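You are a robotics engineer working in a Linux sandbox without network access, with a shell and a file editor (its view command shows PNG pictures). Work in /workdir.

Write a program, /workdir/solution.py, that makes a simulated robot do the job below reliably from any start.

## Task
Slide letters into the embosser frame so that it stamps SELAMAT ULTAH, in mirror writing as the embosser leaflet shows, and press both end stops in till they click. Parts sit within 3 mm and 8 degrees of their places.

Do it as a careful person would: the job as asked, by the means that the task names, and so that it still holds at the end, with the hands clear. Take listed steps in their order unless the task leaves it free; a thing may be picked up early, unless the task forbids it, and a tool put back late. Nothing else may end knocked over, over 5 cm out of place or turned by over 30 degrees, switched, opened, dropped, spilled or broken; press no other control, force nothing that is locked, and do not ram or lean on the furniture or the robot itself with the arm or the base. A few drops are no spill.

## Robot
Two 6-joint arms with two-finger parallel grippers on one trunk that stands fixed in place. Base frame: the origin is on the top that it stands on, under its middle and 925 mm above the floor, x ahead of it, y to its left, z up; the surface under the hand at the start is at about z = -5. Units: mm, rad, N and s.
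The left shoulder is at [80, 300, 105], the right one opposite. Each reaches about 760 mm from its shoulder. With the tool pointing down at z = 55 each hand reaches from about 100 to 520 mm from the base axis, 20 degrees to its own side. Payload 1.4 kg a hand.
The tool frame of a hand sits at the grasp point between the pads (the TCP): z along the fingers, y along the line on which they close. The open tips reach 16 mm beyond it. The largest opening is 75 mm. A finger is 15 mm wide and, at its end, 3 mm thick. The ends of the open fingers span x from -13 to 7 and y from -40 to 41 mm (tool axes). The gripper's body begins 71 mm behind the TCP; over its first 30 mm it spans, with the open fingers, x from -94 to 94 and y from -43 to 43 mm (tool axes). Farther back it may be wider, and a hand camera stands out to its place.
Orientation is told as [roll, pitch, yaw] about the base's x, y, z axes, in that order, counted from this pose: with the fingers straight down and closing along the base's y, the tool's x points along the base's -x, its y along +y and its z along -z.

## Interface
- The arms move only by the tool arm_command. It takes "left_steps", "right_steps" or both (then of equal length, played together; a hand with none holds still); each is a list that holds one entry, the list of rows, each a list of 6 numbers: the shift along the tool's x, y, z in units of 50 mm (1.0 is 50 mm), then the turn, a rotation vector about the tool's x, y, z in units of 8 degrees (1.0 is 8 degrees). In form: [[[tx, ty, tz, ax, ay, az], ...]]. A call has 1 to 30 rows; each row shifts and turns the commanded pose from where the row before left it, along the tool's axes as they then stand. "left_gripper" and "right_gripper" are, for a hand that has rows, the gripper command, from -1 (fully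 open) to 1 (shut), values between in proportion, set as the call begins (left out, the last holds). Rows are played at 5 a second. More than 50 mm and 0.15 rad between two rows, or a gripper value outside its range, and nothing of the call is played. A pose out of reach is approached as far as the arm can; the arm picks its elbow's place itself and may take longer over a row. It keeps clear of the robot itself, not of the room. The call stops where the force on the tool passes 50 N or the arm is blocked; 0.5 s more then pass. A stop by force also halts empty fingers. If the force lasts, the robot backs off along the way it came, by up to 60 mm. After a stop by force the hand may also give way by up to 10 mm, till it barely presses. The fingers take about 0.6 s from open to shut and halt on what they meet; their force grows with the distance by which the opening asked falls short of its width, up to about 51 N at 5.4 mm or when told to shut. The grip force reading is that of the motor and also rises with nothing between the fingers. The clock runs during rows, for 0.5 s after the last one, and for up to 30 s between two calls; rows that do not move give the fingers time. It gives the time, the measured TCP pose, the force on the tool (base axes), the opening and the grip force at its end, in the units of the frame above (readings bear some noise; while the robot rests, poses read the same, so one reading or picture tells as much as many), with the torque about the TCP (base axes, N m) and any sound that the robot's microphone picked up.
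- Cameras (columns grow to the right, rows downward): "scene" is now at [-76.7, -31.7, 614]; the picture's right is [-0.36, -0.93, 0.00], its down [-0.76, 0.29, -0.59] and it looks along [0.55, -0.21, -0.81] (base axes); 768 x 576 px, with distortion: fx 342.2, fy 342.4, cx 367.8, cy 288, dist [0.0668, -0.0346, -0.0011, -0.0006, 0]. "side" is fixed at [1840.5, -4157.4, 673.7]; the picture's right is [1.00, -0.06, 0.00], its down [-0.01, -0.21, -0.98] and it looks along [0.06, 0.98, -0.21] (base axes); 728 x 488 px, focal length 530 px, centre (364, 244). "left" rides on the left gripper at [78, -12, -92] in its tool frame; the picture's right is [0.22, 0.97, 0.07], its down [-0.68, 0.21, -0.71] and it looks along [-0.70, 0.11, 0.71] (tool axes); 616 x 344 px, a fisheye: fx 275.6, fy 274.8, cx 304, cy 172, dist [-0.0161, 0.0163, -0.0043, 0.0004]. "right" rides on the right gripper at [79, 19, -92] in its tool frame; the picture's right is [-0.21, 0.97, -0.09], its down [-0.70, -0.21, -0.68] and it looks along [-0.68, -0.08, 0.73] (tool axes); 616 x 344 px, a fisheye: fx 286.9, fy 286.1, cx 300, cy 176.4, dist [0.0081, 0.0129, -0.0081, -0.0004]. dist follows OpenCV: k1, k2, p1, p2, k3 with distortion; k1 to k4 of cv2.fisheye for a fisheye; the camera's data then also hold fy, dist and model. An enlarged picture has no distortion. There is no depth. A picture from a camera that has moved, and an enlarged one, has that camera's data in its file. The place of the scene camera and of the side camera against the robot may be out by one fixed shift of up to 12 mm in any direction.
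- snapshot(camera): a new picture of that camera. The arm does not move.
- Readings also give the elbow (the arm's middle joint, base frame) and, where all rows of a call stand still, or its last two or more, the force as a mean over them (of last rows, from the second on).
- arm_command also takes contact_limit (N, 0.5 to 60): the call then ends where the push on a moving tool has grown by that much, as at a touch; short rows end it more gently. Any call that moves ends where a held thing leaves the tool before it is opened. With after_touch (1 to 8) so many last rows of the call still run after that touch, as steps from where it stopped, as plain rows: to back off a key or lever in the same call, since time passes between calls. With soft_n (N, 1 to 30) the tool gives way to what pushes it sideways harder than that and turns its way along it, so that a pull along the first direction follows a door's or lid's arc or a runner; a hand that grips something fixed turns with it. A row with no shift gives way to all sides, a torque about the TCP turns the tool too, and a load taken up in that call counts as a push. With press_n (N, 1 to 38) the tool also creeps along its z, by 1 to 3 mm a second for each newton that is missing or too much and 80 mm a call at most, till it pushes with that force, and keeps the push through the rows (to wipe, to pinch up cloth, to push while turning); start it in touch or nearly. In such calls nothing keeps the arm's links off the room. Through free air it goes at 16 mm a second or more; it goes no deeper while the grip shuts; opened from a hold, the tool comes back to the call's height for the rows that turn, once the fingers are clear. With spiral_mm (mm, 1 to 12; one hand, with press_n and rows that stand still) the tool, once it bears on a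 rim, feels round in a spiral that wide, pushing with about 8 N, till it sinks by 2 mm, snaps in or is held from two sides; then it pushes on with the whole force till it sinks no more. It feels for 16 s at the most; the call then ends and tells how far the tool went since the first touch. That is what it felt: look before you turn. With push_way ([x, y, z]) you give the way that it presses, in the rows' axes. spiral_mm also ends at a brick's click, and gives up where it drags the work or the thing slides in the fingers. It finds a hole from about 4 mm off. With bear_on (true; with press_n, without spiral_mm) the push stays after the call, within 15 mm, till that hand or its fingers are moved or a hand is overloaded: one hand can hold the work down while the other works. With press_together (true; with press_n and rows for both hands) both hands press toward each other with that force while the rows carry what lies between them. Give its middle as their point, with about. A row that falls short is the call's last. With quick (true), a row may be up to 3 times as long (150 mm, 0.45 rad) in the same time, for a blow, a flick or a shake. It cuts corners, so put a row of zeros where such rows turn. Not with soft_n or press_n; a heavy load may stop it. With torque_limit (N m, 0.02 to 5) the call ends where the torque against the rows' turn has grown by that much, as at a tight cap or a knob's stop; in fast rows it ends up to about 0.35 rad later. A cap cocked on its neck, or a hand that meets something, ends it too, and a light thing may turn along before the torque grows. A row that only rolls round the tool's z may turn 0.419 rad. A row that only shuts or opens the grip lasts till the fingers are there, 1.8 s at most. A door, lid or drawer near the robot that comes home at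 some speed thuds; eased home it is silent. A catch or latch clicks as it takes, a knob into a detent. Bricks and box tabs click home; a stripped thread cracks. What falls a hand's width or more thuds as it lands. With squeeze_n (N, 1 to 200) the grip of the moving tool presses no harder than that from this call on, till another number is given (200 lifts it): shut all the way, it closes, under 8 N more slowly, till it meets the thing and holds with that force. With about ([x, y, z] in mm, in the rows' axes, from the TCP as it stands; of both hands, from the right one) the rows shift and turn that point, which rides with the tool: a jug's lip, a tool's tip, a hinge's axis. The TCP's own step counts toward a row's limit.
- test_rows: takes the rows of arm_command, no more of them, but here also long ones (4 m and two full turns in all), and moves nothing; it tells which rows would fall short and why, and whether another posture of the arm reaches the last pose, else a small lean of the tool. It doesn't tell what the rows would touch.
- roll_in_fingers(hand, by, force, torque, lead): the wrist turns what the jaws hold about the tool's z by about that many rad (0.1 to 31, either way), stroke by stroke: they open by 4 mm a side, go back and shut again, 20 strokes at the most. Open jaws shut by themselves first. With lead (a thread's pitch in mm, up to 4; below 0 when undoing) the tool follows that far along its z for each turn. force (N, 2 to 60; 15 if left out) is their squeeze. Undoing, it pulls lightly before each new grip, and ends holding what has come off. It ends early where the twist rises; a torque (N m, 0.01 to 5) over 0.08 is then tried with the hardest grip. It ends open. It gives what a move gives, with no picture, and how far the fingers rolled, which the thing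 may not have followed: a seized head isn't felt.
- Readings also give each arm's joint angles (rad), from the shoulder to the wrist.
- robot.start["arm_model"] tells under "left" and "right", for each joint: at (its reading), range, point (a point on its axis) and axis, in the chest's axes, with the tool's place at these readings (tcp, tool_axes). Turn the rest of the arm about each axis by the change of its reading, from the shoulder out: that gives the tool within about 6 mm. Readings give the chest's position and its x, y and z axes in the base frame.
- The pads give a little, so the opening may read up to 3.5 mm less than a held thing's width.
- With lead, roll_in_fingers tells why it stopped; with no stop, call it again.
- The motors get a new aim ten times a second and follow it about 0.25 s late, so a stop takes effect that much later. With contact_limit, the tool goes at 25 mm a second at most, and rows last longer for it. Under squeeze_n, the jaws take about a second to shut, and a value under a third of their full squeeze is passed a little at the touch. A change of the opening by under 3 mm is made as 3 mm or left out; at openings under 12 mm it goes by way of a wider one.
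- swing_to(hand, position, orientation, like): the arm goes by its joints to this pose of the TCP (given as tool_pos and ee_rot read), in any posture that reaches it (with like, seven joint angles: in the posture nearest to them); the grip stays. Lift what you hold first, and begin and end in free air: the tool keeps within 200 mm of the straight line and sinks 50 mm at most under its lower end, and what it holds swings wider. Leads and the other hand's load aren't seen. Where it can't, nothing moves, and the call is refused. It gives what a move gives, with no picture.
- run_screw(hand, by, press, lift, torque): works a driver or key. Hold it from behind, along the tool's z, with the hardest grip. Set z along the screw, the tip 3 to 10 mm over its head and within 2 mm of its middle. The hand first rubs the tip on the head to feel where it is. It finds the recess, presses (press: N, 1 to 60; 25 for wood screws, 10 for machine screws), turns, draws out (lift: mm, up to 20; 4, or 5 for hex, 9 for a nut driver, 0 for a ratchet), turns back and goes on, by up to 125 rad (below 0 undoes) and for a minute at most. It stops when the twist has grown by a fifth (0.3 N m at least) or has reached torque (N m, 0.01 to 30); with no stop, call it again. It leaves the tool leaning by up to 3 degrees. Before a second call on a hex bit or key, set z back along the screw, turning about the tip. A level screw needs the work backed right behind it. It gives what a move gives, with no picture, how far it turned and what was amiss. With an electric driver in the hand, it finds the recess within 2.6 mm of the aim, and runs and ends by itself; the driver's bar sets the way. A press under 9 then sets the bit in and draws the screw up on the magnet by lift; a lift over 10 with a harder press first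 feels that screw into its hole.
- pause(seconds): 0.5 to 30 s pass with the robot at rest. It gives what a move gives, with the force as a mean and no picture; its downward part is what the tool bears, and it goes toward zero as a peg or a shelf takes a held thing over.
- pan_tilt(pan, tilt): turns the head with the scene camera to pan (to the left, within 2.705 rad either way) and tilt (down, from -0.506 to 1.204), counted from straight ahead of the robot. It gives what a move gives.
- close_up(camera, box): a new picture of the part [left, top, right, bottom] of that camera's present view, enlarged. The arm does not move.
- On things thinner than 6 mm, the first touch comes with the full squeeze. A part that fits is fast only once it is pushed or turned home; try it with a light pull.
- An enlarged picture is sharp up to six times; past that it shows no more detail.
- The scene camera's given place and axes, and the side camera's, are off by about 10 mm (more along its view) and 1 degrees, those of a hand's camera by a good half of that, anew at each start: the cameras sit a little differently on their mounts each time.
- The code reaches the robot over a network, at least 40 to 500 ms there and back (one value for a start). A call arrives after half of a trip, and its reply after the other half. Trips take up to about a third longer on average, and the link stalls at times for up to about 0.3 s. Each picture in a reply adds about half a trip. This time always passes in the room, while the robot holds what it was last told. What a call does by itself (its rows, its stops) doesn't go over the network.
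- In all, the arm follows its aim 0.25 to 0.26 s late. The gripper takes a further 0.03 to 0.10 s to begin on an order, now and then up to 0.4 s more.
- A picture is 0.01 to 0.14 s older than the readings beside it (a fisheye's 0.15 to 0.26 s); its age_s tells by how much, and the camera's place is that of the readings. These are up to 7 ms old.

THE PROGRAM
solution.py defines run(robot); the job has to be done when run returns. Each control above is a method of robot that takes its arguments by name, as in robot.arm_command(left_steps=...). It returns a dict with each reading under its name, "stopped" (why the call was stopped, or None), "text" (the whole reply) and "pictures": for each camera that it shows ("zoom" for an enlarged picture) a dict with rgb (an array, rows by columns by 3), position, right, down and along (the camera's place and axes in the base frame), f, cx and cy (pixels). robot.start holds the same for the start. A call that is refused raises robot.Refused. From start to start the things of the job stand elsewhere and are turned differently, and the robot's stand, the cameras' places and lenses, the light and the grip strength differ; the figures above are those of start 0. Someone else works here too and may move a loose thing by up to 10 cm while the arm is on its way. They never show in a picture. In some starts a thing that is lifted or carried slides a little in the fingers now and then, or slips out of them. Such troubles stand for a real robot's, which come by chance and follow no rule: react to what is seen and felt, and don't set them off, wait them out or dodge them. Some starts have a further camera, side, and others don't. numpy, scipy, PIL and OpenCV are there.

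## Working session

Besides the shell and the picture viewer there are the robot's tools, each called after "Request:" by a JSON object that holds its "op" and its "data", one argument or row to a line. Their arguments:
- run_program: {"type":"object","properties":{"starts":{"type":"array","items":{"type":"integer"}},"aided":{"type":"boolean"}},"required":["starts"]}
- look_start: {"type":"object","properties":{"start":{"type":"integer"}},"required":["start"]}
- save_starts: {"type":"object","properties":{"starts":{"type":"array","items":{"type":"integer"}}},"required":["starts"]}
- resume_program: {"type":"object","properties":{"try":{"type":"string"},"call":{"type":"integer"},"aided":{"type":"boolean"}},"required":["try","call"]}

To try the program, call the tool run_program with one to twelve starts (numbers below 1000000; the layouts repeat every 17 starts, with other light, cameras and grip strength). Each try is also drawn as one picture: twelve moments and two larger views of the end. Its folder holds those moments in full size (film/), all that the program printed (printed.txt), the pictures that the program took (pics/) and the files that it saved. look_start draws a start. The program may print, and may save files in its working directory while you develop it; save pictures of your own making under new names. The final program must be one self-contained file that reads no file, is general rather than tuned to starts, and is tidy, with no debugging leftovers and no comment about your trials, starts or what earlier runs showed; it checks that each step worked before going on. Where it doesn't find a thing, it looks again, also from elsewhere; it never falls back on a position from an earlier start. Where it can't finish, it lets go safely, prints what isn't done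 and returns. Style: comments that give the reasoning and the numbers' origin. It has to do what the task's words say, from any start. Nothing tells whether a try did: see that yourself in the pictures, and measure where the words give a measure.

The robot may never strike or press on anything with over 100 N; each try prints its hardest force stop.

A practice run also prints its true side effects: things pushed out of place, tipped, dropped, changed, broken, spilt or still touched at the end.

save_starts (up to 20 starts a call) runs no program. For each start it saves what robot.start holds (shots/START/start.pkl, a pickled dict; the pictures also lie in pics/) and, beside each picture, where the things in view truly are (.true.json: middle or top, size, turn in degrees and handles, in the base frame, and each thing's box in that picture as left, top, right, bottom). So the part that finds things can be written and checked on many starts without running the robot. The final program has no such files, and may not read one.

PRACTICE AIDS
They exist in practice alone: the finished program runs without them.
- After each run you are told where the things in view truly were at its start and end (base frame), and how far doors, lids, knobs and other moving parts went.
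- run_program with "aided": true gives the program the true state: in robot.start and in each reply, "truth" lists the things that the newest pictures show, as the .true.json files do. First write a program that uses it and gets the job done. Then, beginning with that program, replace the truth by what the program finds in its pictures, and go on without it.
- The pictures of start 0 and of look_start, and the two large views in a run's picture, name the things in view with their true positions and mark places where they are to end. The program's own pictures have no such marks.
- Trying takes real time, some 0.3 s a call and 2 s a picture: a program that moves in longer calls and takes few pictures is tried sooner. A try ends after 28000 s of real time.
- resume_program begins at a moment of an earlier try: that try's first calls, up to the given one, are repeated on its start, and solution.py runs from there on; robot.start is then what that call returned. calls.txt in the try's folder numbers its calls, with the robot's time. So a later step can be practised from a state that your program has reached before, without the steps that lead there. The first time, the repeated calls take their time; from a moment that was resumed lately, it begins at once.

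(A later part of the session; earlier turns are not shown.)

```bash
cd /workdir/dev && wc -l src/*.py && cat src/p0_head.py src/p1_geometry.py src/p2_picture.py
```

```text
   21 src/p0_head.py
  308 src/p1_geometry.py
  211 src/p2_picture.py
  244 src/p3_arm.py
  163 src/p4_board.py
  175 src/p5_parts.py
  269 src/p6_plan.py
  228 src/p7_job.py
  247 src/p8_set.py
 1866 total
"""Sets SELAMAT ULTAH in the embosser frame and presses both end stops in.

The leaflet says "drop in at the left, slide to the right": S E L A M A T and an end stop in
the far channel, then U L T A H and an end stop in the near one. The letters are mirrored, so
the first of a word ends at the right, and their heads point away from the robot.

The arms are read some degrees and up to a centimetre wrong, while a part has half a
millimetre of play in its pocket, and the scene camera may hang metres away. So all is done
with the hand cameras: they are calibrated on their own fingers and on the board, and every
grasp and insertion is steered by what one picture shows of fingers, part and frame together.

Lengths are in mm and angles in rad. A pose is a 4 x 4 matrix, or a stack of them.
"""
import copy
import itertools
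from collections import Counter, namedtuple

import cv2
import numpy as np
from scipy.spatial import ConvexHull
from scipy.spatial.transform import Rotation


# ---------------------------------------------------------------------------------------------
# Poses
# ---------------------------------------------------------------------------------------------

DEG = np.pi / 180
X, Y, Z = 0, 1, 2


def shift(x=0.0, y=0.0, z=0.0):
    offset = np.stack(np.broadcast_arrays(x, y, z), -1)
    pose = np.tile(np.eye(4), offset.shape[:-1] + (1, 1))
    pose[..., :3, 3] = offset
    return pose


def turn(axis, angle):
    pose = np.tile(np.eye(4), np.shape(angle) + (1, 1))
    i, j = (axis + 1) % 3, (axis + 2) % 3
    pose[..., i, i] = pose[..., j, j] = np.cos(angle)
    pose[..., j, i] = np.sin(angle)
    pose[..., i, j] = -np.sin(angle)
    return pose


def inv(pose):
    return np.linalg.inv(pose)


def place_of(pose):
    return pose[..., :3, 3]


def apply(pose, points):
    """Points (n x 3, or a single one) carried by a pose, or by each pose of a stack."""
    points = np.asarray(points, float)
    turned = points @ np.swapaxes(pose[..., :3, :3], -1, -2)
    return turned + (pose[..., None, :3, 3] if pose.ndim > 2 and points.ndim > 1 else place_of(pose))


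def from_step(step):
    """The pose for a step of six numbers: a shift, then a rotation vector."""
    pose = shift(*step[:3])
    pose[:3, :3] = Rotation.from_rotvec(step[3:]).as_matrix()
    return pose


def to_step(pose):
    return np.r_[place_of(pose), Rotation.from_matrix(pose[:3, :3]).as_rotvec()]


def yaw_of(pose):
    return np.arctan2(pose[..., Y, X], pose[..., X, X])


def length(vectors):
    return np.linalg.norm(vectors, axis=-1)


def unit(vectors):
    return vectors / np.maximum(length(vectors), 1e-9)[..., None]


def grid(*axes):
    """All combinations of the given values, as one flat array for each axis."""
    return [values.ravel() for values in np.meshgrid(*axes, indexing="ij")]


FINGERS_DOWN = turn(Y, np.pi)


# ---------------------------------------------------------------------------------------------
# Shapes
#
# The sizes are the set's nominal ones, measured in close-ups. A real set is larger or smaller
# by one factor across and another in height; both are measured when the job begins.
# ---------------------------------------------------------------------------------------------

ROWS = ("SELAMAT", "ULTAH")     # far channel, near channel
STOP = "stop"
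BLANK = "tile"                  # a tile whose letter hasn't been seen
SAME_HALF_TURNED = ("S", "H", STOP)

# A part's axes: x along the channel, y toward the letter's head, z up from the middle of its foot.
TILE_BODY = np.array([20.0, 19.0, 19.0])
TILE_FOOT = np.array([20.0, 26.0, 2.8])     # runs under the channel's lips
FOOT_CHAMFER = 1.7
LETTER_SIZE = np.array([11.3, 13.7])        # between the middles of the outer strokes
STROKE_RADIUS = 1.1
LETTER_TOP = 22.0
STOP_BODY = np.array([22.2, 25.8, 18.3])

# The strokes as they read unmirrored, in a unit square. F and K are spare tiles of the set,
# listed so that they aren't taken for an E or an A.
STROKES = {
    "S": [[(1, .85), (.75, 1), (.25, 1), (0, .82), (0, .65), (.25, .53), (.75, .47), (1, .35),
           (1, .18), (.75, 0), (.25, 0), (0, .15)]],
    "E": [[(1, 1), (0, 1), (0, 0), (1, 0)], [(0, .5), (.8, .5)]],
    "L": [[(0, 1), (0, 0), (1, 0)]],
    "A": [[(0, 0), (.5, 1), (1, 0)], [(.18, .35), (.82, .35)]],
    "M": [[(0, 0), (0, 1), (.5, .35), (1, 1), (1, 0)]],
    "T": [[(0, 1), (1, 1)], [(.5, 1), (.5, 0)]],
    "U": [[(0, 1), (0, .2), (.25, 0), (.75, 0), (1, .2), (1, 1)]],
    "H": [[(0, 0), (0, 1)], [(1, 0), (1, 1)], [(0, .5), (1, .5)]],
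    "F": [[(1, 1), (0, 1), (0, 0)], [(0, .5), (.8, .5)]],
    "K": [[(0, 0), (0, 1)], [(1, 1), (0, .45)], [(.3, .6), (1, 0)]],
}

# The frame's axes are those of the parts in it, from the middle of its underside.
FRAME_TOP = 20.0
CHANNEL_DEPTH = 7.0
ROW_Y = (23.0, -23.0)
ROW_START = (-80.75, -60.55)    # the pocket's left wall
ROW_END = (84.1, 64.1)          # the channel's closed end
POCKET = np.array([23.4, 27.0])
SLOT_WIDTH = 20.2               # between the lips
RAIL_HALF = np.array([92.0, 19.0])
RAIL_FOOT = 13.5
FRAME_HALF = np.array([96.0, 46.0])
HOLDER_HALF = np.array([111.0, 61.0])       # round the blocks that hold the frame's corners
HOLDER_TOP = 8.0
FILLED_TOP = FRAME_TOP - CHANNEL_DEPTH + LETTER_TOP

# The board, in the frame's axes. A white line runs round it.
BOARD_Y = 30.0
BOARD_HALF = np.array([380.0, 165.0])
BORDER_HALF = np.array([366.0, 150.6])
BORDER_HEIGHT = 0.6
LETTERING_CORNER = (-140, -85)  # the board's name is printed to the left of this and nearer
BOARD_THICKNESS = 13.0
LEAFLET_LEAN = 0.47             # it stands behind the board and recedes by this much for each mm of height

# Sections through a finger in tool axes: z, x of the back and front edge, y of the inner and
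# outer face counted from half the opening.
FINGER = ((16.0, -4.9, 6.7, -0.4, 2.3), (-11.9, -29.3, 7.7, 0.45, 6.7), (-55.0, -67.3, 8.6, 3.0, 24.0))
FINGERTIPS = np.array([0.0, 0.0, 16.0])
PAD_MIDDLE = np.array([-0.5, 0.0, 12.0])    # of the patch that holds a part

# Materials, numbered by how bright they are in a picture's red channel.
DARK, BACKGROUND, TEAL, WHITE = -1, 0, 0.25, 1


def prism(corners, low, high):
    return np.array([(x, y, z) for x, y in corners for z in (low, high)], float)


def rectangle(half_x, half_y):
    """Its corners, anticlockwise."""
    return np.array([(-half_x, -half_y), (half_x, -half_y), (half_x, half_y), (-half_x, half_y)])


def sample_lines(lines, spacing):
    """Points spread along straight lines, and the lines' direction at each."""
    points, directions = [], []
    for a, b in lines:
        count = max(1, int(length(b - a) / spacing))
        points += [a + (b - a) * (k + 0.5) / count for k in range(count)]
        directions += [unit(b - a)] * count
    return np.array(points), np.array(directions)


class Solid:
    """A union of convex pieces, each given as a material and its corners."""

    def __init__(self, pieces, spacing=1.2, creases=True):
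        self.pieces, self.creases, self.planes = pieces, creases, []
        self.corners = np.vstack([corners for _, corners in pieces])
        lines = []
        for _, corners in pieces:
            planes = ConvexHull(corners).equations
            planes = planes[np.unique(planes.round(4) + 0.0, axis=0, return_index=True)[1]]
            on_plane = np.abs(corners @ planes[:, :3].T + planes[:, 3]) < 1e-3
            # Lines under 1.6 mm only stand for the round ends of strokes.
            lines += [(corners[i], corners[j]) for i, j in itertools.combinations(range(len(corners)), 2)
                      if (on_plane[i] & on_plane[j]).sum() >= 2 and length(corners[i] - corners[j]) > 1.6]
            self.planes.append(planes)
        self.points, self.directions = sample_lines(lines, spacing)

    def above(self, height):
        """The same solid, with only those of its edges whose z is greater than this."""
        upper, kept = copy.copy(self), self.points[:, Z] > height
        upper.points, upper.directions = self.points[kept], self.directions[kept]
        return upper

    def among(self, things):
        """The same solid, partly hidden by the (solid, pose in this one's axes) pairs."""
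        whole = copy.copy(self)
        whole.pieces = self.pieces + [piece for solid, _ in things for piece in solid.pieces]
        whole.planes = self.planes + [planes @ inv(pose) for solid, pose in things for planes in solid.planes]
        return whole

    def _cast(self, eye, rays):
        """For each ray the distance, material and normal of what it meets first."""
        distance = np.full(len(rays), np.inf)
        material = np.full(len(rays), BACKGROUND, float)
        normal = np.zeros((len(rays), 3))
        for planes, (piece_material, _) in zip(self.planes, self.pieces):
            slope = rays @ planes[:, :3].T
            slope[np.abs(slope) < 1e-12] = 1e-12
            crossing = -(planes[:, :3] @ eye + planes[:, 3]) / slope
            entries = np.where(slope < 0, crossing, -np.inf)
            entry = entries.max(1)
            hit = (entry < np.where(slope > 0, crossing, np.inf).min(1)) & (entry > 0) & (entry < distance)
            distance[hit], material[hit] = entry[hit], piece_material
            normal[hit] = planes[entries.argmax(1)[hit], :3]
        return distance, material, normal

    def edges(self, eye):
        """The edge points seen from eye: place, direction, a way across, and whether that way is
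        the brighter side (1), the darker (-1) or may be either (0)."""
        rays = self.points - eye
        distance = length(rays)
        across = np.cross(unit(rays), self.directions)
        broadside = length(across) > 0.25
        across = unit(across)
        # A ray just to each side of a point tells whether it is hidden, and what the edge parts.
        (far_a, a, normal_a), (far_b, b, normal_b) = (
            self._cast(eye, unit(rays + side * across)) for side in (0.05, -0.05))
        crease = ((normal_a * normal_b).sum(1) < 0.5) & (a != DARK) & self.creases
        seen = (np.abs(np.minimum(far_a, far_b) - distance) < 0.4) & ((a != b) | crease) & broadside
        brighter = np.where(np.abs(a - b) > 1.5, np.sign(a - b), 0)
        return self.points[seen], self.directions[seen], across[seen], brighter[seen]


class Outline:
    """Level closed loops with the brighter side on their left."""

    def __init__(self, loops, spacing):
        lines = [line for loop in loops for line in zip(loop, np.roll(loop, -1, 0))]
        self.points, self.directions = sample_lines(lines, spacing)

    def edges(self, _eye):
        return self.points, self.directions, np.cross([0, 0, 1], self.directions), np.ones(len(self.points))


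def letter_lines(letter):
    return [(np.array(line) - 0.5) * LETTER_SIZE * [-1, 1] for line in STROKES.get(letter, [])]


def body_of(kind):
    return STOP_BODY if kind == STOP else TILE_BODY


def part_solid(kind, scale):
    body = body_of(kind)
    if kind == STOP:
        return Solid([(TEAL, prism(rectangle(*body[:2] / 2), 0, body[Z]) * scale)])
    half_x, half_y = TILE_FOOT[:2] / 2
    foot = np.vstack([rectangle(half_x, half_y - FOOT_CHAMFER), rectangle(half_x - FOOT_CHAMFER, half_y)])
    pieces = [(WHITE, prism(rectangle(*body[:2] / 2), TILE_FOOT[Z], body[Z])),
              (WHITE, prism(foot, 0, TILE_FOOT[Z]))]
    for line in letter_lines(kind):
        for a, b in zip(line, line[1:]):
            along = unit(b - a) * STROKE_RADIUS
            across = np.array([-along[1], along[0]])
            stroke = [end + out * beyond * along + side * across for end, out in ((a, -1), (b, 1))
                      for beyond, side in ((0, 1), (0, -1), (0.9, 0.5), (0.9, -0.5))]
            pieces.append((DARK, prism(stroke, body[Z], LETTER_TOP)))
    return Solid([(material, corners * scale) for material, corners in pieces])


def fingers_solid(gap):
    pieces = []
    for side in (-1, 1):
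        sections = [[(x, side * (gap / 2 + y), z) for x in (back, front) for y in (inner, outer)]
                    for z, back, front, inner, outer in FINGER]
        pieces += [(DARK, np.array(low + high)) for low, high in zip(sections, sections[1:])]
    return Solid(pieces, creases=False)


def holder_solid(scale):
    """The room that the frame takes up, with its corner blocks and both rows filled."""
    rows = np.array([ROW_END[0], ROW_Y[0] + TILE_BODY[Y] / 2])
    return Solid([(WHITE, prism(rectangle(*half), 0, top) * scale)
                  for half, top in ((HOLDER_HALF, HOLDER_TOP), (FRAME_HALF, FRAME_TOP), (rows, FILLED_TOP))])


def channel_side(start, end):
    """The far side of a pocket and its slot. The lip begins with a step of 1.4 mm and a lead-in of 2.9 mm."""
    lips, wall = start + POCKET[X], POCKET[Y] / 2
    return np.array([(start, wall), (lips, wall), (lips, wall - 1.4), (lips + 2.9, SLOT_WIDTH / 2), (end, SLOT_WIDTH / 2)])


def frame_solid(scale, extra_pieces):
    """The two bright rails, built of end blocks, walls and lips. The dark base has rounded edges, so it only hides."""
    pieces, (half_x, half_y), wall = [], RAIL_HALF, POCKET[Y] / 2
    for y, start, end in zip(ROW_Y, ROW_START, ROW_END):
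        blocks = [(np.transpose(grid(xs, (-half_y, half_y))), RAIL_FOOT) for xs in ((-half_x, start), (end, half_x))]
        for side in ([1, 1], [1, -1]):
            blocks += [(np.transpose(grid((start, end), (wall, half_y))) * side, RAIL_FOOT),
                       (np.vstack([channel_side(start, end)[1:], (end, wall)]) * side, RAIL_FOOT + TILE_FOOT[Z])]
        pieces += [(WHITE, prism(corners + [0, y], low, FRAME_TOP) * scale) for corners, low in blocks]
    base = Solid([(DARK, prism(rectangle(*FRAME_HALF), 0, RAIL_FOOT - 1) * scale)])
    return Solid(pieces + extra_pieces, spacing=2.0).among([(base, np.eye(4))])


def frame_outline(scale):
    """Only the edges of the frame's bright top, for pictures from farther off."""
    loops = []
    for y, start, end in zip(ROW_Y, ROW_START, ROW_END):
        side = channel_side(start, end)
        loops += [loop + [0, y] for loop in (rectangle(*RAIL_HALF), np.vstack([side, side[::-1] * [1, -1]]))]
    return Outline([np.c_[loop, np.full(len(loop), FRAME_TOP)] * scale for loop in loops], 2.0)


def border_outline(scale):
    return Outline([np.c_[rectangle(*BORDER_HALF) + [0, BOARD_Y], np.full(4, BORDER_HEIGHT)] * scale], 4.0)


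# ---------------------------------------------------------------------------------------------
# Pictures, and fitting shapes to their edges
# ---------------------------------------------------------------------------------------------

# Grain makes slopes of 1 or 2 grey levels a pixel; at this one an edge is half sure.
SURE_SLOPE = 4.3


class Picture:
    """An enlarged, and so undistorted, picture of a hand camera."""

    def __init__(self, data, arm):
        self.rgb = cv2.GaussianBlur(np.asarray(data["rgb"], np.float32), (0, 0), 0.7)
        # On a root scale, which keeps the contrast of mid-grey, edges in the hand's shadow count too.
        self.root = 2 * np.sqrt(128 * (self.rgb + 8))
        self.focal, self.centre = data["f"], np.array([data["cx"], data["cy"]])
        self.size = np.array(self.rgb.shape[1::-1])
        self.arm, self.joints, self.gap = arm, arm.joints, arm.gap
        self.correction = np.zeros(6)       # what the board shows of the camera's pose beyond the readings

    @property
    def tool(self):
        return self.arm.true_pose(self.joints) @ from_step(self.correction)

    @property
    def camera(self):
        return self.tool @ self.arm.mount

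    def pixels(self, points):
        """Where points given in the camera's axes appear."""
        return points[..., :2] / np.maximum(points[..., 2:], 1.0) * self.focal + self.centre

    def rays(self, pixels):
        return np.concatenate([(pixels - self.centre) / self.focal, np.ones_like(pixels[..., :1])], -1)

    def on_level(self, pixels, height):
        """Where the rays through these pixels meet a level plane."""
        camera = self.camera
        rays = self.rays(np.asarray(pixels, float)) @ camera[:3, :3].T
        return place_of(camera) + rays * (height - camera[Z, 3]) / np.minimum(rays[..., 2:], -1e-3)

    def inside(self, pixels, margin=2):
        return ((pixels >= margin) & (pixels < self.size - 1 - margin)).all(-1)

    def colours(self, points, hidden):
        """The colours at a table of points (base axes), and whether the picture shows each."""
        points = apply(inv(self.camera), points)
        pixels = self.pixels(points)
        return read(self.rgb, pixels), self.inside(pixels) & (points[..., Z] > 20) & (read(hidden, pixels) == 0)

    def cover(self, things, margin, only=None):
        """A mask of what the (solid, pose in the camera's axes) pairs hide, wider by margin pixels;
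        if a material is given, only of their pieces of that."""
        mask = np.zeros(self.rgb.shape[:2], np.uint8)
        for solid, pose in things:
            for material, corners in solid.pieces:
                points = apply(pose, corners)
                if points[:, Z].max() > 20 and only in (None, material):
                    hull = cv2.convexHull(self.pixels(points).round().astype(np.int32))
                    cv2.fillConvexPoly(mask, hull, 1)
                    cv2.polylines(mask, [hull], True, 1, 1 + 2 * int(margin))
        return mask

    def behind_hand(self):
        """A mask of the fingers, wider by 1 mm at their tips, and of the gripper's body."""
        tool = inv(self.arm.mount)
        mask = self.cover([(fingers_solid(self.gap), tool)], 1 + self.focal / 130)
        columns, rows = np.meshgrid(np.arange(self.size[0]), np.arange(self.size[1]))
        rays = self.rays(np.dstack([columns, rows]).astype(float)) @ tool[:3, :3]
        # From the camera, the body hides all that is more than 72 degrees off the tool's z.
        mask[-rays[..., X] > 3 * rays[..., Z]] = 1
        return mask


def read(image, pixels):
    """An image's values between its pixels."""
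    pixels = np.atleast_2d(pixels).astype(np.float32)
    table = pixels if pixels.ndim == 3 else pixels[:, None]
    values = cv2.remap(image, table[..., 0], table[..., 1], cv2.INTER_LINEAR, borderMode=cv2.BORDER_REPLICATE)
    return values if pixels.ndim == 3 else values[:, 0]


class Edges:
    """The edge points of a shape at a pose (in the camera's axes) that a picture should show."""

    def __init__(self, picture, shape, pose, hidden=None):
        points, directions, across, brighter = shape.edges(place_of(inv(pose)))
        pixels = picture.pixels(apply(pose, points))
        seen = picture.inside(pixels) & (apply(pose, points)[:, Z] > 20)
        if hidden is not None and seen.any():
            seen &= read(hidden, pixels) == 0
        self.picture, self.points, self.pixels, self.brighter = picture, points[seen], pixels[seen], brighter[seen]
        along, across = (picture.pixels(apply(pose, self.points + 0.1 * way[seen])) - self.pixels
                         for way in (directions, across))
        self.along = unit(along)
        self.normals = self.along[:, ::-1] * [-1, 1]
        self.normals *= np.sign((across * self.normals).sum(1))[:, None]
        self.found, self.weights = self.pixels, np.zeros(len(self.points))

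    def profiles(self, offsets, ridge=None):
        """For each point, how steeply the colour changes at these offsets (pixels) across its edge or,
        with a ridge image, how high that is there."""
        line = self.pixels[:, None] + offsets[:, None] * self.normals[:, None]
        image = self.picture.root if ridge is None else ridge
        values = np.mean([read(image, line + side * self.along[:, None]) for side in (-1.5, 0, 1.5)], 0)
        if ridge is not None:
            return values
        slope = np.gradient(values, offsets[1] - offsets[0], axis=1)
        return length(slope) * (slope[..., 0] * self.brighter[:, None] >= 0)

    def search(self, reach, ridge=None):
        """Looks for the highest peak of each profile, up to reach pixels off."""
        if not len(self.points):
            return self
        step = float(np.clip(reach / 12, 0.5, 1.0))
        offsets = np.arange(-int(reach / step) - 1, int(reach / step) + 2) * step
        strength = self.profiles(offsets, ridge)
        before, here, after = strength[:, :-2], strength[:, 1:-1], strength[:, 2:]
        peaks = here * (here > before) * (here >= after)
        best = np.arange(len(peaks)), (peaks * np.exp(-(offsets[1:-1] / reach) ** 2)).argmax(1)
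        between = 0.5 * (before - after) / np.minimum(before - 2 * here + after, -1e-6)
        offset = offsets[1:-1][best[1]] + step * np.clip(between[best], -0.5, 0.5)
        self.found = self.pixels + offset[:, None] * self.normals
        self.weights = np.minimum(peaks[best] / (2 * SURE_SLOPE), 1)
        return self

    def misses(self, pose):
        """How far across its edge each point was found from where this pose puts it, in pixels."""
        return ((self.found - self.picture.pixels(apply(pose, self.points))) * self.normals).sum(1)

    def slopes(self, pose_for, count):
        """How the points move across their edges with each of count numbers that set the pose."""
        now = self.misses(pose_for(np.zeros(count)))
        return np.stack([(now - self.misses(pose_for(1e-4 * way))) / 1e-4 for way in np.eye(count)], 1)

    def share(self, pose, within):
        """The share of the points that were found within so many pixels of where the pose puts
        them. A step of 16 grey levels counts half; grain and thin seams hardly count."""
        if len(self.points) < 20:
            return 0.0
        step = length(np.subtract(*(read(self.picture.root, self.found + side * self.normals) for side in (3, -3))))
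        return np.mean((np.abs(self.misses(pose)) < within) * (self.weights > 0.25) * step ** 2 / (step ** 2 + 16 ** 2))


def robust(misses, width):
    """Weights that fade for points that have caught a wrong edge."""
    return 1 / (1 + (misses / width) ** 2) ** 2


def fit(picture, shape, pose, hidden, doubt, reach, axes=None):
    """Moves a shape from a guessed pose (camera's axes) onto the picture's edges.

    doubt is how wrong the guess may be along and about the given axes, or else the shape's own.
    reach is how far off, in mm, its edges are looked for at first. Returns the pose and the share
    of the edge points that agree with it.
    """
    doubt = np.asarray(doubt, float)
    per_mm = picture.focal / max(pose[Z, 3], 60.0)
    axes = pose if axes is None else axes
    guess, total = inv(axes) @ pose, np.zeros(6)

    def pose_for(change):
        return axes @ from_step(total + change) @ guess

    last = max(1.5, 0.4 * per_mm)
    for width in np.r_[np.geomspace(max(reach * per_mm, last), last, 5), last]:
        edges = Edges(picture, shape, pose, hidden).search(width)
        if len(edges.points) < 20:
            return pose, 0.0
        misses, slopes = edges.misses(pose), edges.slopes(pose_for, 6)
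        change = np.zeros(6)
        for narrowing in (1, 2, 3, 3):
            # Neighbouring points err together, so each counts as if it were off by the search's width.
            weights = edges.weights * robust(misses - slopes @ change, width / narrowing) * (2 / width) ** 2
            change = np.linalg.solve(slopes.T @ (slopes * weights[:, None]) + np.diag(doubt ** -2),
                                     slopes.T @ (weights * misses) - total / doubt ** 2)
        pose = pose_for(change)
        total += change
    return pose, edges.share(pose, 0.6 * last)


def locate(picture, shape, pose, hidden, doubt, axes=None):
    """As fit, for a shape whose edges lie so close side by side that a fit could catch the wrong
    ones. All shifts up to three times the doubt are scanned first, and the best three refined."""
    axes, spread = pose if axes is None else axes, np.asarray(doubt[:3], float)
    edges = Edges(picture, shape, pose, hidden)
    if len(edges.points) < 20:
        return pose, 0.0

    def pose_for(change):
        return axes @ shift(*change) @ inv(axes) @ pose

    pitch = spread.max() / 5
    shifts = np.stack(grid(*(np.arange(-count, count + 1) * pitch for count in np.round(3 * spread / pitch))), 1)
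    shifts = shifts[length(shifts / spread) <= 3.3]
    moves = (shifts @ edges.slopes(pose_for, 3).T).round().astype(int)
    reach = np.abs(moves).max() + 1
    strength = edges.profiles(np.arange(-reach, reach + 1.0))
    sure = strength ** 2 / (strength ** 2 + SURE_SLOPE ** 2)
    # At the rim of the scan, a shift has to match better by 0.05.
    odds = 0.005 * length(shifts / spread) ** 2
    scores = sure[np.arange(len(sure)), moves + reach].mean(1) - odds
    found = []
    for _ in range(3):
        best = scores.argmax()
        fitted, share = fit(picture, shape, pose_for(shifts[best]), hidden, doubt, max(2 * pitch, 1.2), axes)
        found.append((share - odds[best], fitted, share))
        scores[np.abs(moves - moves[best]).mean(1) < 2] = -np.inf
    return max(found, key=lambda each: each[0])[1:]
```

```bash
cd /workdir/dev && cat src/p3_arm.py src/p4_board.py
```

```text
# ---------------------------------------------------------------------------------------------
# The arms
# ---------------------------------------------------------------------------------------------

# Link sizes from the robot's arm_model. Joints are counted here as: heading of the arm's plane,
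# shoulder, elbow, wrist pitch, wrist swing out of that plane, roll; alike for both arms.
SHOULDER_OUT, SHOULDER_Z = 20.0, 105.0
UPPER_ARM, FOREARM, FOREARM_CRANK, WRIST_LINK = 264.0, 252.2, 0.2404, 74.1
WRIST_TO_TCP = np.array([44.0, 0.0, 166.2])
# Its ranges, less the 5 degrees that the robot keeps from their ends and 2 more for the
# friction allowance. The elbow also stays 0.25 rad short of straight.
JOINT_LOW = np.array([-1.9, -1.41, 0.49, -1.41, -1.41, -1.94])
JOINT_HIGH = np.array([1.9, 1.94, 2.93, 1.425, 1.41, 1.94])
# A link comes to rest about this far short of its command, from either side. Part of that is
# play in the gears, which the motors' readings don't show. Both are measured with a hand camera.
DEAD_BAND = np.array([0.0075, 0.011, 0.008, 0.007, 0.009, 0.009])
PLAY = np.array([0.003, 0.0013, 0.0008, 0.0013, 0.0015, 0.0013])
# N mm for each rad by which a joint trails its command, from the force readings against that lag.
# Sideways, the fingertips thus give about 5 mm for each newton.
STIFFNESS = np.repeat([80e3, 10e3], 3)
FULL_GAP = 75.0
ROW_SHIFT, ROW_TURN, MAX_ROWS = 50.0, 8 * DEG, 30       # arm_command's units and limit


class Trouble(Exception):
    """A step didn't come out as it should."""


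class Arm:
    """One arm with its gripper and camera. Poses are true ones, as far as they are calibrated."""

    def __init__(self, robot, name):
        self.robot, self.name = robot, name
        start = robot.start
        self.base = np.r_[start["arm_model"][name]["point"][0][:2], SHOULDER_Z]
        self.errors = np.zeros(12)      # of the six joints' zeros, the base's place, and three joints' sag
        self.dead_band, self.bias = DEAD_BAND.copy(), np.zeros(6)
        self.lens, self.board_colour, self.heard_click = start["pictures"][name], None, False
        self.joints = self._reading(start)
        self._take(start)
        camera = shift(*self.lens["position"])
        axes = np.array([self.lens[key] for key in ("right", "down", "along")]).T
        camera[:3, :3] = Rotation.from_matrix(axes).as_matrix()
        self.mount = inv(self.read_pose(self.joints)) @ camera
        self.command, self.command_known = self.joints, False

    def _reading(self, reply):
        pose = shift(*reply[self.name + "_tool_pos"])
        pose[:3, :3] = Rotation.from_euler("xyz", reply[self.name + "_ee_rot"]).as_matrix()
        return self.solve(pose @ FINGERS_DOWN)

    def _take(self, reply):
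        reading = self._reading(reply)
        self.joints = np.clip(self.joints, reading - PLAY, reading + PLAY)
        self.gap, self.reply = reply[self.name + "_finger_gap"], reply
        self.heard_click |= any(line.startswith("heard") and ("snap" in line or "click" in line)
                                for line in reply["text"].splitlines())

    def _call(self, control, **arguments):
        try:
            return getattr(self.robot, control)(**arguments)
        except self.robot.Refused as refusal:
            raise Trouble(f"{control} was refused ({refusal})") from refusal

    # Kinematics

    def read_pose(self, joints):
        """The tool's pose as the robot reckons it."""
        heading, shoulder, elbow, pitch, swing, roll = np.moveaxis(joints, -1, 0)
        return (shift(*self.base) @ turn(Z, heading) @ shift(SHOULDER_OUT) @ turn(Y, shoulder)
                @ shift(z=UPPER_ARM) @ turn(Y, elbow - FOREARM_CRANK) @ shift(z=FOREARM)
                @ turn(Y, pitch + FOREARM_CRANK) @ shift(z=WRIST_LINK) @ turn(X, swing) @ turn(Z, roll)
                @ shift(*WRIST_TO_TCP))

    def solve(self, pose):
        """The inverse of read_pose, with the elbow up. Out of reach, the elbow comes out straight."""
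        x, y, z = np.moveaxis(apply(pose, -WRIST_TO_TCP) - self.base, -1, 0)
        heading = np.arctan2(y, x)
        axes = turn(Z, -heading) @ pose
        swing = -np.arcsin(np.clip(axes[..., Y, Z], -1, 1))
        lean = np.arctan2(axes[..., X, Z], axes[..., Z, Z]) % (2 * np.pi)
        out = np.hypot(x, y) - SHOULDER_OUT - WRIST_LINK * np.sin(lean)
        up = z - WRIST_LINK * np.cos(lean)
        bend = np.arccos(np.clip((out ** 2 + up ** 2 - UPPER_ARM ** 2 - FOREARM ** 2)
                                 / (2 * UPPER_ARM * FOREARM), -1, 1))
        shoulder = np.arctan2(out, up) - np.arctan2(FOREARM * np.sin(bend), UPPER_ARM + FOREARM * np.cos(bend))
        elbow = bend + FOREARM_CRANK
        roll = yaw_of(turn(X, -swing) @ turn(Y, -lean) @ axes)
        return np.stack([heading, shoulder, elbow, lean - shoulder - elbow, swing, roll], -1)

    def _bent(self, joints, errors):
        """How far the joints truly stand from their readings. Shoulder, elbow and wrist sag with
        the lever of what they carry, here in metres."""
        _, shoulder, elbow, pitch, _, _ = np.moveaxis(joints, -1, 0)
        hand = 0.13 * np.sin(shoulder + elbow + pitch)
        forearm = FOREARM / 1000 * (np.sin(shoulder + elbow - FOREARM_CRANK) - 1)
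        upper_arm = UPPER_ARM / 1000 * np.sin(shoulder)
        bent = np.zeros_like(joints) + errors[:6]
        bent[..., 1:4] += errors[9:] * np.stack([upper_arm + forearm + hand, forearm + hand, hand], -1)
        return bent

    def true_pose(self, joints, errors=None):
        errors = self.errors if errors is None else errors
        return shift(*errors[6:9]) @ self.read_pose(joints + self._bent(joints, errors))

    def joints_for(self, pose):
        true = self.solve(shift(*-self.errors[6:9]) @ pose)
        joints = true - self._bent(true - self._bent(true, self.errors), self.errors)
        joints[..., 2] = np.where(true[..., 2] < JOINT_LOW[2], np.minimum(true, joints)[..., 2], joints[..., 2])
        return joints

    def leeway(self, pose):
        """How far the joint nearest to its end is from it at this pose; below 0 it is out of reach."""
        joints = self.joints_for(pose)
        return np.minimum(joints - JOINT_LOW, JOINT_HIGH - joints).min(-1)

    @property
    def tool(self):
        return self.true_pose(self.joints)

    def pressing(self, pose, force):
        """The pose to aim at for the fingertips to stay at this one and push with a force (N, base axes)."""
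        joints = self.joints_for(pose)
        tips = apply(self.true_pose(joints + 1e-4 * np.eye(7, 6)), FINGERTIPS)
        return self.true_pose(joints + (tips[:6] - tips[6]) / 1e-4 @ force / STIFFNESS)

    # Motion

    def _play(self, commands, **options):
        """Commands these joint values, one a row. Raises Trouble if the robot doesn't follow."""
        poses = self.read_pose(np.array([self.command, *commands]))
        units = np.repeat([ROW_SHIFT, ROW_TURN], 3)
        rows = []
        for before, after in zip(poses, poses[1:]):
            for left in range(int(length((to_step(inv(before) @ after) / units).reshape(2, 3)).max()) + 1, 0, -1):
                step = to_step(inv(before) @ after) / left
                rows.append((step / units).tolist())
                before = before @ from_step(step)
        for first in range(0, len(rows), MAX_ROWS):
            self._take(self._call("arm_command", **{self.name + "_steps": [rows[first:first + MAX_ROWS]]}, **options))
            if self.reply["stopped"] or "out of reach" in self.reply["text"]:
                self.command, self.command_known = self.joints, False
                raise Trouble(f"the {self.name} arm stopped: {self.reply['stopped'] or 'out of reach'}")
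        self.command = commands[-1]

    def follow(self, path, rest=1, free=True, **options):
        """Takes the joints through a path, each commanded ahead by its dead band so that it
        arrives. Rows of rest let it settle, as a picture is up to 0.26 s old. How a move through
        free air ends is used to aim the next one better."""
        ahead = np.clip(np.diff([self.joints, *path], axis=0) / 0.001, -1, 1)
        commands = list(np.array(path) + ahead * self.dead_band + self.bias)
        # The play is taken up from the side on which each joint was last.
        for joints in path:
            self.joints = np.where(np.abs(joints - path[-1]) > 0.01, joints, self.joints)
        self._play(commands + commands[-1:] * rest, **options)
        if free:
            short = np.clip(path[-1] - self.joints, -0.008, 0.008)
            self.bias = np.clip(self.bias + 0.25 * short, -0.03, 0.03)
            self.dead_band = np.clip(self.dead_band + 0.08 * short * ahead[-1], 0.3 * DEAD_BAND, 2.5 * DEAD_BAND)

    def move(self, *poses, speed=100.0, **options):
        """Moves the tool in straight lines through these poses, at speed mm/s."""
        path = []
        for before, after in zip((self.tool, *poses), poses):
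            step = to_step(inv(before) @ after)
            count = int(max(length(step[:3]), 100 * length(step[3:])) / (speed / 5)) + 1
            path += [self.joints_for(before @ from_step(step * (k + 1) / count)) for k in range(count)]
        self.follow(list(np.clip(path, JOINT_LOW, JOINT_HIGH)), **options)

    def settle(self, pose, across, height):
        """Moves to a pose, and again until the fingertips are within these tolerances (mm) of it:
        the joints stick and slip, so that each move ends a millimetre or two off."""
        bias = self.bias
        for again in range(8):
            self.move(pose)
            off = apply(self.tool, FINGERTIPS) - apply(pose, FINGERTIPS)
            if length(off[:2]) < across and abs(off[Z]) < height:
                return
            if again > 1 and length(off) > 5:
                self.bias = bias
                raise Trouble(f"the {self.name} hand is held {length(off):.0f} mm off its aim")

    def find_command(self):
        """Rows count from the commanded pose, which no reading tells at the start or after a stop.
        A swing to where the tool already is sets it."""
        if not self.command_known:
            self.command, self.command_known, self.bias = self.joints, True, np.zeros(6)
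            self._take(self._call(
                "swing_to", hand=self.name, position=self.reply[self.name + "_tool_pos"],
                orientation=self.reply[self.name + "_ee_rot"], like=self.reply[self.name + "_joint angles"]))

    def set_gap(self, gap):
        if abs(gap - self.gap) > 3:
            self._play([self.command], **{self.name + "_gripper": float(np.clip(1 - 2 * gap / FULL_GAP, -1, 1))})

    def let_go(self, gap):
        """Opens the fingers. They halt on what they touch, so they are raised a little until they are free."""
        for _ in range(5):
            self.set_gap(gap)
            if self.gap >= gap - 3:
                return
            self.rise(2.0)
        raise Trouble(f"the {self.name} fingers don't open")

    def rise(self, by):
        self.move(shift(z=by) @ self.tool, speed=60, free=False)

    @property
    def holding(self):
        return self.gap > 8 and self.reply[self.name + "_grasp_force"] > 10

    # The camera

    def look(self, point, spread):
        """A picture of about spread rad to each side of a point given in tool axes."""
        ray = unit(apply(inv(self.mount), point))
        middle = unit(ray[:2]) * np.arccos(ray[Z]) * self.lens["f"] + [self.lens["cx"], self.lens["cy"]]
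        size = np.array(self.lens["rgb"].shape[1::-1])
        # The enlargement is square whatever the box, so a low box will do, also at the view's rim.
        half = np.array([spread * self.lens["f"], 8])
        middle = np.clip(middle, half, size - half)
        reply = self._call("close_up", camera=self.name, box=np.r_[middle - half, middle + half].round(1).tolist())
        return Picture(reply["pictures"]["zoom"], self)

    def look_at(self, point, width):
        """A picture about width mm across, of a point given in base axes."""
        distance = length(point - place_of(self.tool @ self.mount))
        return self.look(apply(inv(self.tool), point), np.arctan(width / 2 / distance))

    def look_around(self):
        """A wide picture of what lies under the camera and the fingers."""
        return self.look(place_of(self.mount) + [-25, 0, 100], 0.72)

    def calibrate_mount(self):
        """The camera sits up to a centimetre from its given place; its view of the fingers tells where."""
        picture = self.look([0, 0, -10], 0.6)
        # Toward their roots the fingers differ from the model.
        pose, share = locate(picture, fingers_solid(self.gap).above(-48), inv(self.mount), None,
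                             [4, 4, 4, 0.004, 0.004, 0.004])
        if share > 0.5:
            self.mount = inv(pose)
        return share > 0.5


# ---------------------------------------------------------------------------------------------
# The board and the frame, on which the arms are calibrated
# ---------------------------------------------------------------------------------------------

def tints(rgb, board_colour):
    """How much redder and bluer than the board colours are, as logarithms of their ratios to
    green. Shade, exposure and a camera's colour cast change these little."""
    ratios = np.log((rgb + 4) / (board_colour + 4))
    return ratios[..., 0] - ratios[..., 1], ratios[..., 2] - ratios[..., 1]


def is_blue(rgb, board_colour):
    red, blue = tints(rgb, board_colour)
    return (red - blue < 0.25) & (red > -0.22)


def is_pink(rgb, board_colour):
    red, blue = tints(rgb, board_colour)
    return (red > 0.3) & (red + blue > 0.05)


def is_teal(rgb, board_colour):
    red, blue = tints(rgb, board_colour)
    return (red < -0.1) & (red + 0.5 * blue < -0.28)


def white_lines(picture):
    """How far thin white lines on the board's blue stand out, at each pixel."""
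    ground = cv2.morphologyEx(picture.rgb, cv2.MORPH_OPEN, np.ones((11, 11)))
    ridge = cv2.GaussianBlur(picture.rgb - ground, (0, 0), 1.0)
    # The wooden rim may look as thin and as bright, but unlike white it has no more blue than the board.
    return np.clip(np.minimum(ridge[..., 0], 4 * ridge[..., 2] - ridge[..., 0]) - 15, 0, None) * is_blue(
        ground, picture.arm.board_colour)


def level_table(x, y, z):
    """Points on a level grid, with a row for each x and a column for each y."""
    return np.dstack(np.broadcast_arrays(x[:, None], y[None], z))


class Board:
    """Where the board, the frame and the leaflet are, and how large the set is."""

    # x, y, z and yaw of the frame's seat; size across and in height; the frame's play in its seat.
    DOUBT = np.array([100, 100, 8, 0.3, 0.08, 0.12, 1.0, 1.0, 0.01])
    # The task gives 2 to 6 degrees and some millimetres for all errors of an arm together.
    ARM_DOUBT = np.array([0.015, 0.03, 0.03, 0.05, 0.04, 0.05, 12, 8, 5, 0.05, 0.05, 0.05])
    PICTURE_DOUBT = np.repeat([1.0, 0.005], 3)

    def __init__(self, pictures, arms):
        for arm in arms:
            colours = np.vstack([picture.rgb[picture.behind_hand() == 0][::20]
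                                 for picture in pictures if picture.arm is arm])
            bluish = colours[(colours[:, 2] > colours[:, 0]) & (colours[:, 2] > 30)]
            if len(bluish) < 0.05 * len(colours):
                raise Trouble("the board isn't in view")
            arm.board_colour = np.median(bluish, 0)
        values = self._calibrate(pictures, arms, self._guess_place(pictures))
        self.seat, self.frame = self._poses(values)
        self.scale = values[[4, 4, 5]]
        self.middle = self.seat @ shift(y=BOARD_Y * self.scale[Y])
        self.half = BOARD_HALF * self.scale[X]
        self.top = self.seat[Z, 3]
        self.table = self.top - BOARD_THICKNESS * self.scale[Z]
        self.leaflet = self._find_leaflet(pictures)
        self.holder = holder_solid(self.scale)
        self.solids = {kind: part_solid(kind, self.scale) for kind in (*STROKES, STOP, BLANK)}

    @staticmethod
    def _guess_place(pictures):
        """The frame is the large pink patch with blue all round it."""
        points = level_table(np.arange(100.0, 620, 5), np.arange(-500.0, 501, 5), FRAME_TOP)
        pink, blue, seen = np.zeros((3, *points.shape[:2]))
        for picture in pictures:
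            colours, shown = picture.colours(points, picture.behind_hand())
            pink += shown * is_pink(colours, picture.arm.board_colour)
            blue += shown * is_blue(colours, picture.arm.board_colour)
            seen += shown
        pink, blue = (cv2.blur(count / np.maximum(seen, 1), cells)
                      for count, cells in ((pink, (34, 16)), (blue, (60, 44))))
        best = np.unravel_index((pink * blue).argmax(), pink.shape)
        if pink[best] < 0.3 or blue[best] < 0.3:
            raise Trouble("the embosser frame isn't in view")
        return points[best][:2]

    @staticmethod
    def _poses(values):
        seat = shift(*values[:3]) @ turn(Z, values[3])
        return seat, seat @ shift(*values[6:8]) @ turn(Z, values[8])

    def _calibrate(self, pictures, arms, place):
        """Fits the board, the arms' errors and a small correction for each picture, all at once, to
        the white line and the frame's outline in all pictures. The frame faces the robot."""
        shapes = border_outline(np.ones(3)), frame_outline(np.ones(3))
        doubt = np.r_[self.DOUBT, np.tile(self.ARM_DOUBT, len(arms)), np.tile(self.PICTURE_DOUBT, len(pictures))]
        guess = np.r_[place, 5.0, -np.pi / 2, 1.0, 1.0, np.zeros(len(doubt) - 6)]
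        values = guess.copy()
        views = [(picture, picture.behind_hand(), (white_lines(picture), None),
                  np.r_[:9, 9 + 12 * arms.index(picture.arm) + np.r_[:12], 9 + 12 * len(arms) + 6 * k + np.r_[:6]])
                 for k, picture in enumerate(pictures)]
        for reach in (130, 90, 60, 40, 25, 25, 16, 10, 6, 4, 2.5, 2):
            terms = []
            for picture, hidden, ridges, own in views:
                # The frame has many edges side by side, so it is left out until the line is close.
                for which in range(2 if reach <= 25 else 1):
                    def pose_for(change):
                        now = values[own] + change
                        tool = picture.arm.true_pose(picture.joints, now[9:21]) @ from_step(now[21:])
                        return inv(tool @ picture.arm.mount) @ self._poses(now)[which] @ np.diag([*now[[4, 4, 5]], 1])

                    edges = Edges(picture, shapes[which], pose_for(0), hidden).search(reach, ridges[which])
                    # So is the stretch of the line beside the lettering, which is as white.
                    weights = edges.weights * ((reach <= 4) | (edges.points[:, :2] > LETTERING_CORNER).any(1))
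                    if len(weights):
                        terms.append((own, weights, edges.misses(pose_for(0)), edges.slopes(pose_for, len(own))))
            step = np.zeros(len(values))
            for narrowing in (1, 1.5, 2, 3):
                matrix, vector = np.diag(doubt ** -2), (guess - values) / doubt ** 2
                for own, found, misses, slopes in terms:
                    weights = found * robust(misses - slopes @ step[own], reach / narrowing) / reach ** 2
                    matrix[np.ix_(own, own)] += slopes.T @ (slopes * weights[:, None])
                    vector[own] += slopes.T @ (weights * misses)
                step = np.linalg.solve(matrix, vector)
            values += step
        for k, arm in enumerate(arms):
            agree = [(found > 0.25) & (np.abs(misses) < 1) for own, found, misses, _ in terms if 9 + 12 * k in own]
            if not agree or np.concatenate(agree).mean() < 0.6:
                raise Trouble(f"the board and the frame don't fit the {arm.name} camera's pictures")
        for picture, _, _, own in views:
            picture.arm.errors, picture.correction = values[own[9:21]], values[own[21:]]
        return values[:9]

    def _find_leaflet(self, pictures):
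        """The pose of the leaflet's face. Its foot shows as a thin dark line behind the board."""
        edge = self.middle @ shift(0, self.half[Y], self.table - self.top)
        gaps, skews = np.arange(0.0, 110), np.arange(-6, 6.1, 0.5) * DEG
        points = level_table(np.arange(-150.0, 151, 6), gaps, 0.0)
        dark, seen = np.zeros((2, len(skews), len(gaps)))
        for picture in pictures:
            hidden = picture.behind_hand()
            for k, skew in enumerate(skews):
                colours, shown = picture.colours(apply(edge @ turn(Z, skew), points), hidden)
                line = cv2.morphologyEx(np.log(colours[..., 0] + 4), cv2.MORPH_BLACKHAT, np.ones((1, 15))) > 0.3
                dark[k] += (shown & line & ~is_blue(colours, picture.arm.board_colour)).sum(0)
                seen[k] += shown.sum(0)
        share = dark / (seen + 10) * (gaps > 12)
        skew, gap = np.unravel_index(share.argmax(), share.shape)
        # Where no such line shows, it is safest to take the leaflet to be close behind the board.
        foot = turn(Z, skews[skew]) @ shift(y=gaps[gap] - 4) if share.max() > 0.2 else shift(y=12)
        return edge @ foot @ turn(X, -np.arctan(LEAFLET_LEAN * self.scale[Y] / self.scale[Z]))

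    def beyond_edge(self, points):
        """How far outside the board points lie; below 0 they are over it."""
        return (np.abs(apply(inv(self.middle), points)[..., :2]) - self.half).max(-1)

    def floor(self, point):
        return self.top if self.beyond_edge(point) < 0 else self.table

    def in_channel(self, row, x):
        """The pose, in the frame's axes, of a part that stands in a channel at this nominal x."""
        return shift(*np.array([x, ROW_Y[row], FRAME_TOP - CHANNEL_DEPTH]) * self.scale)
```

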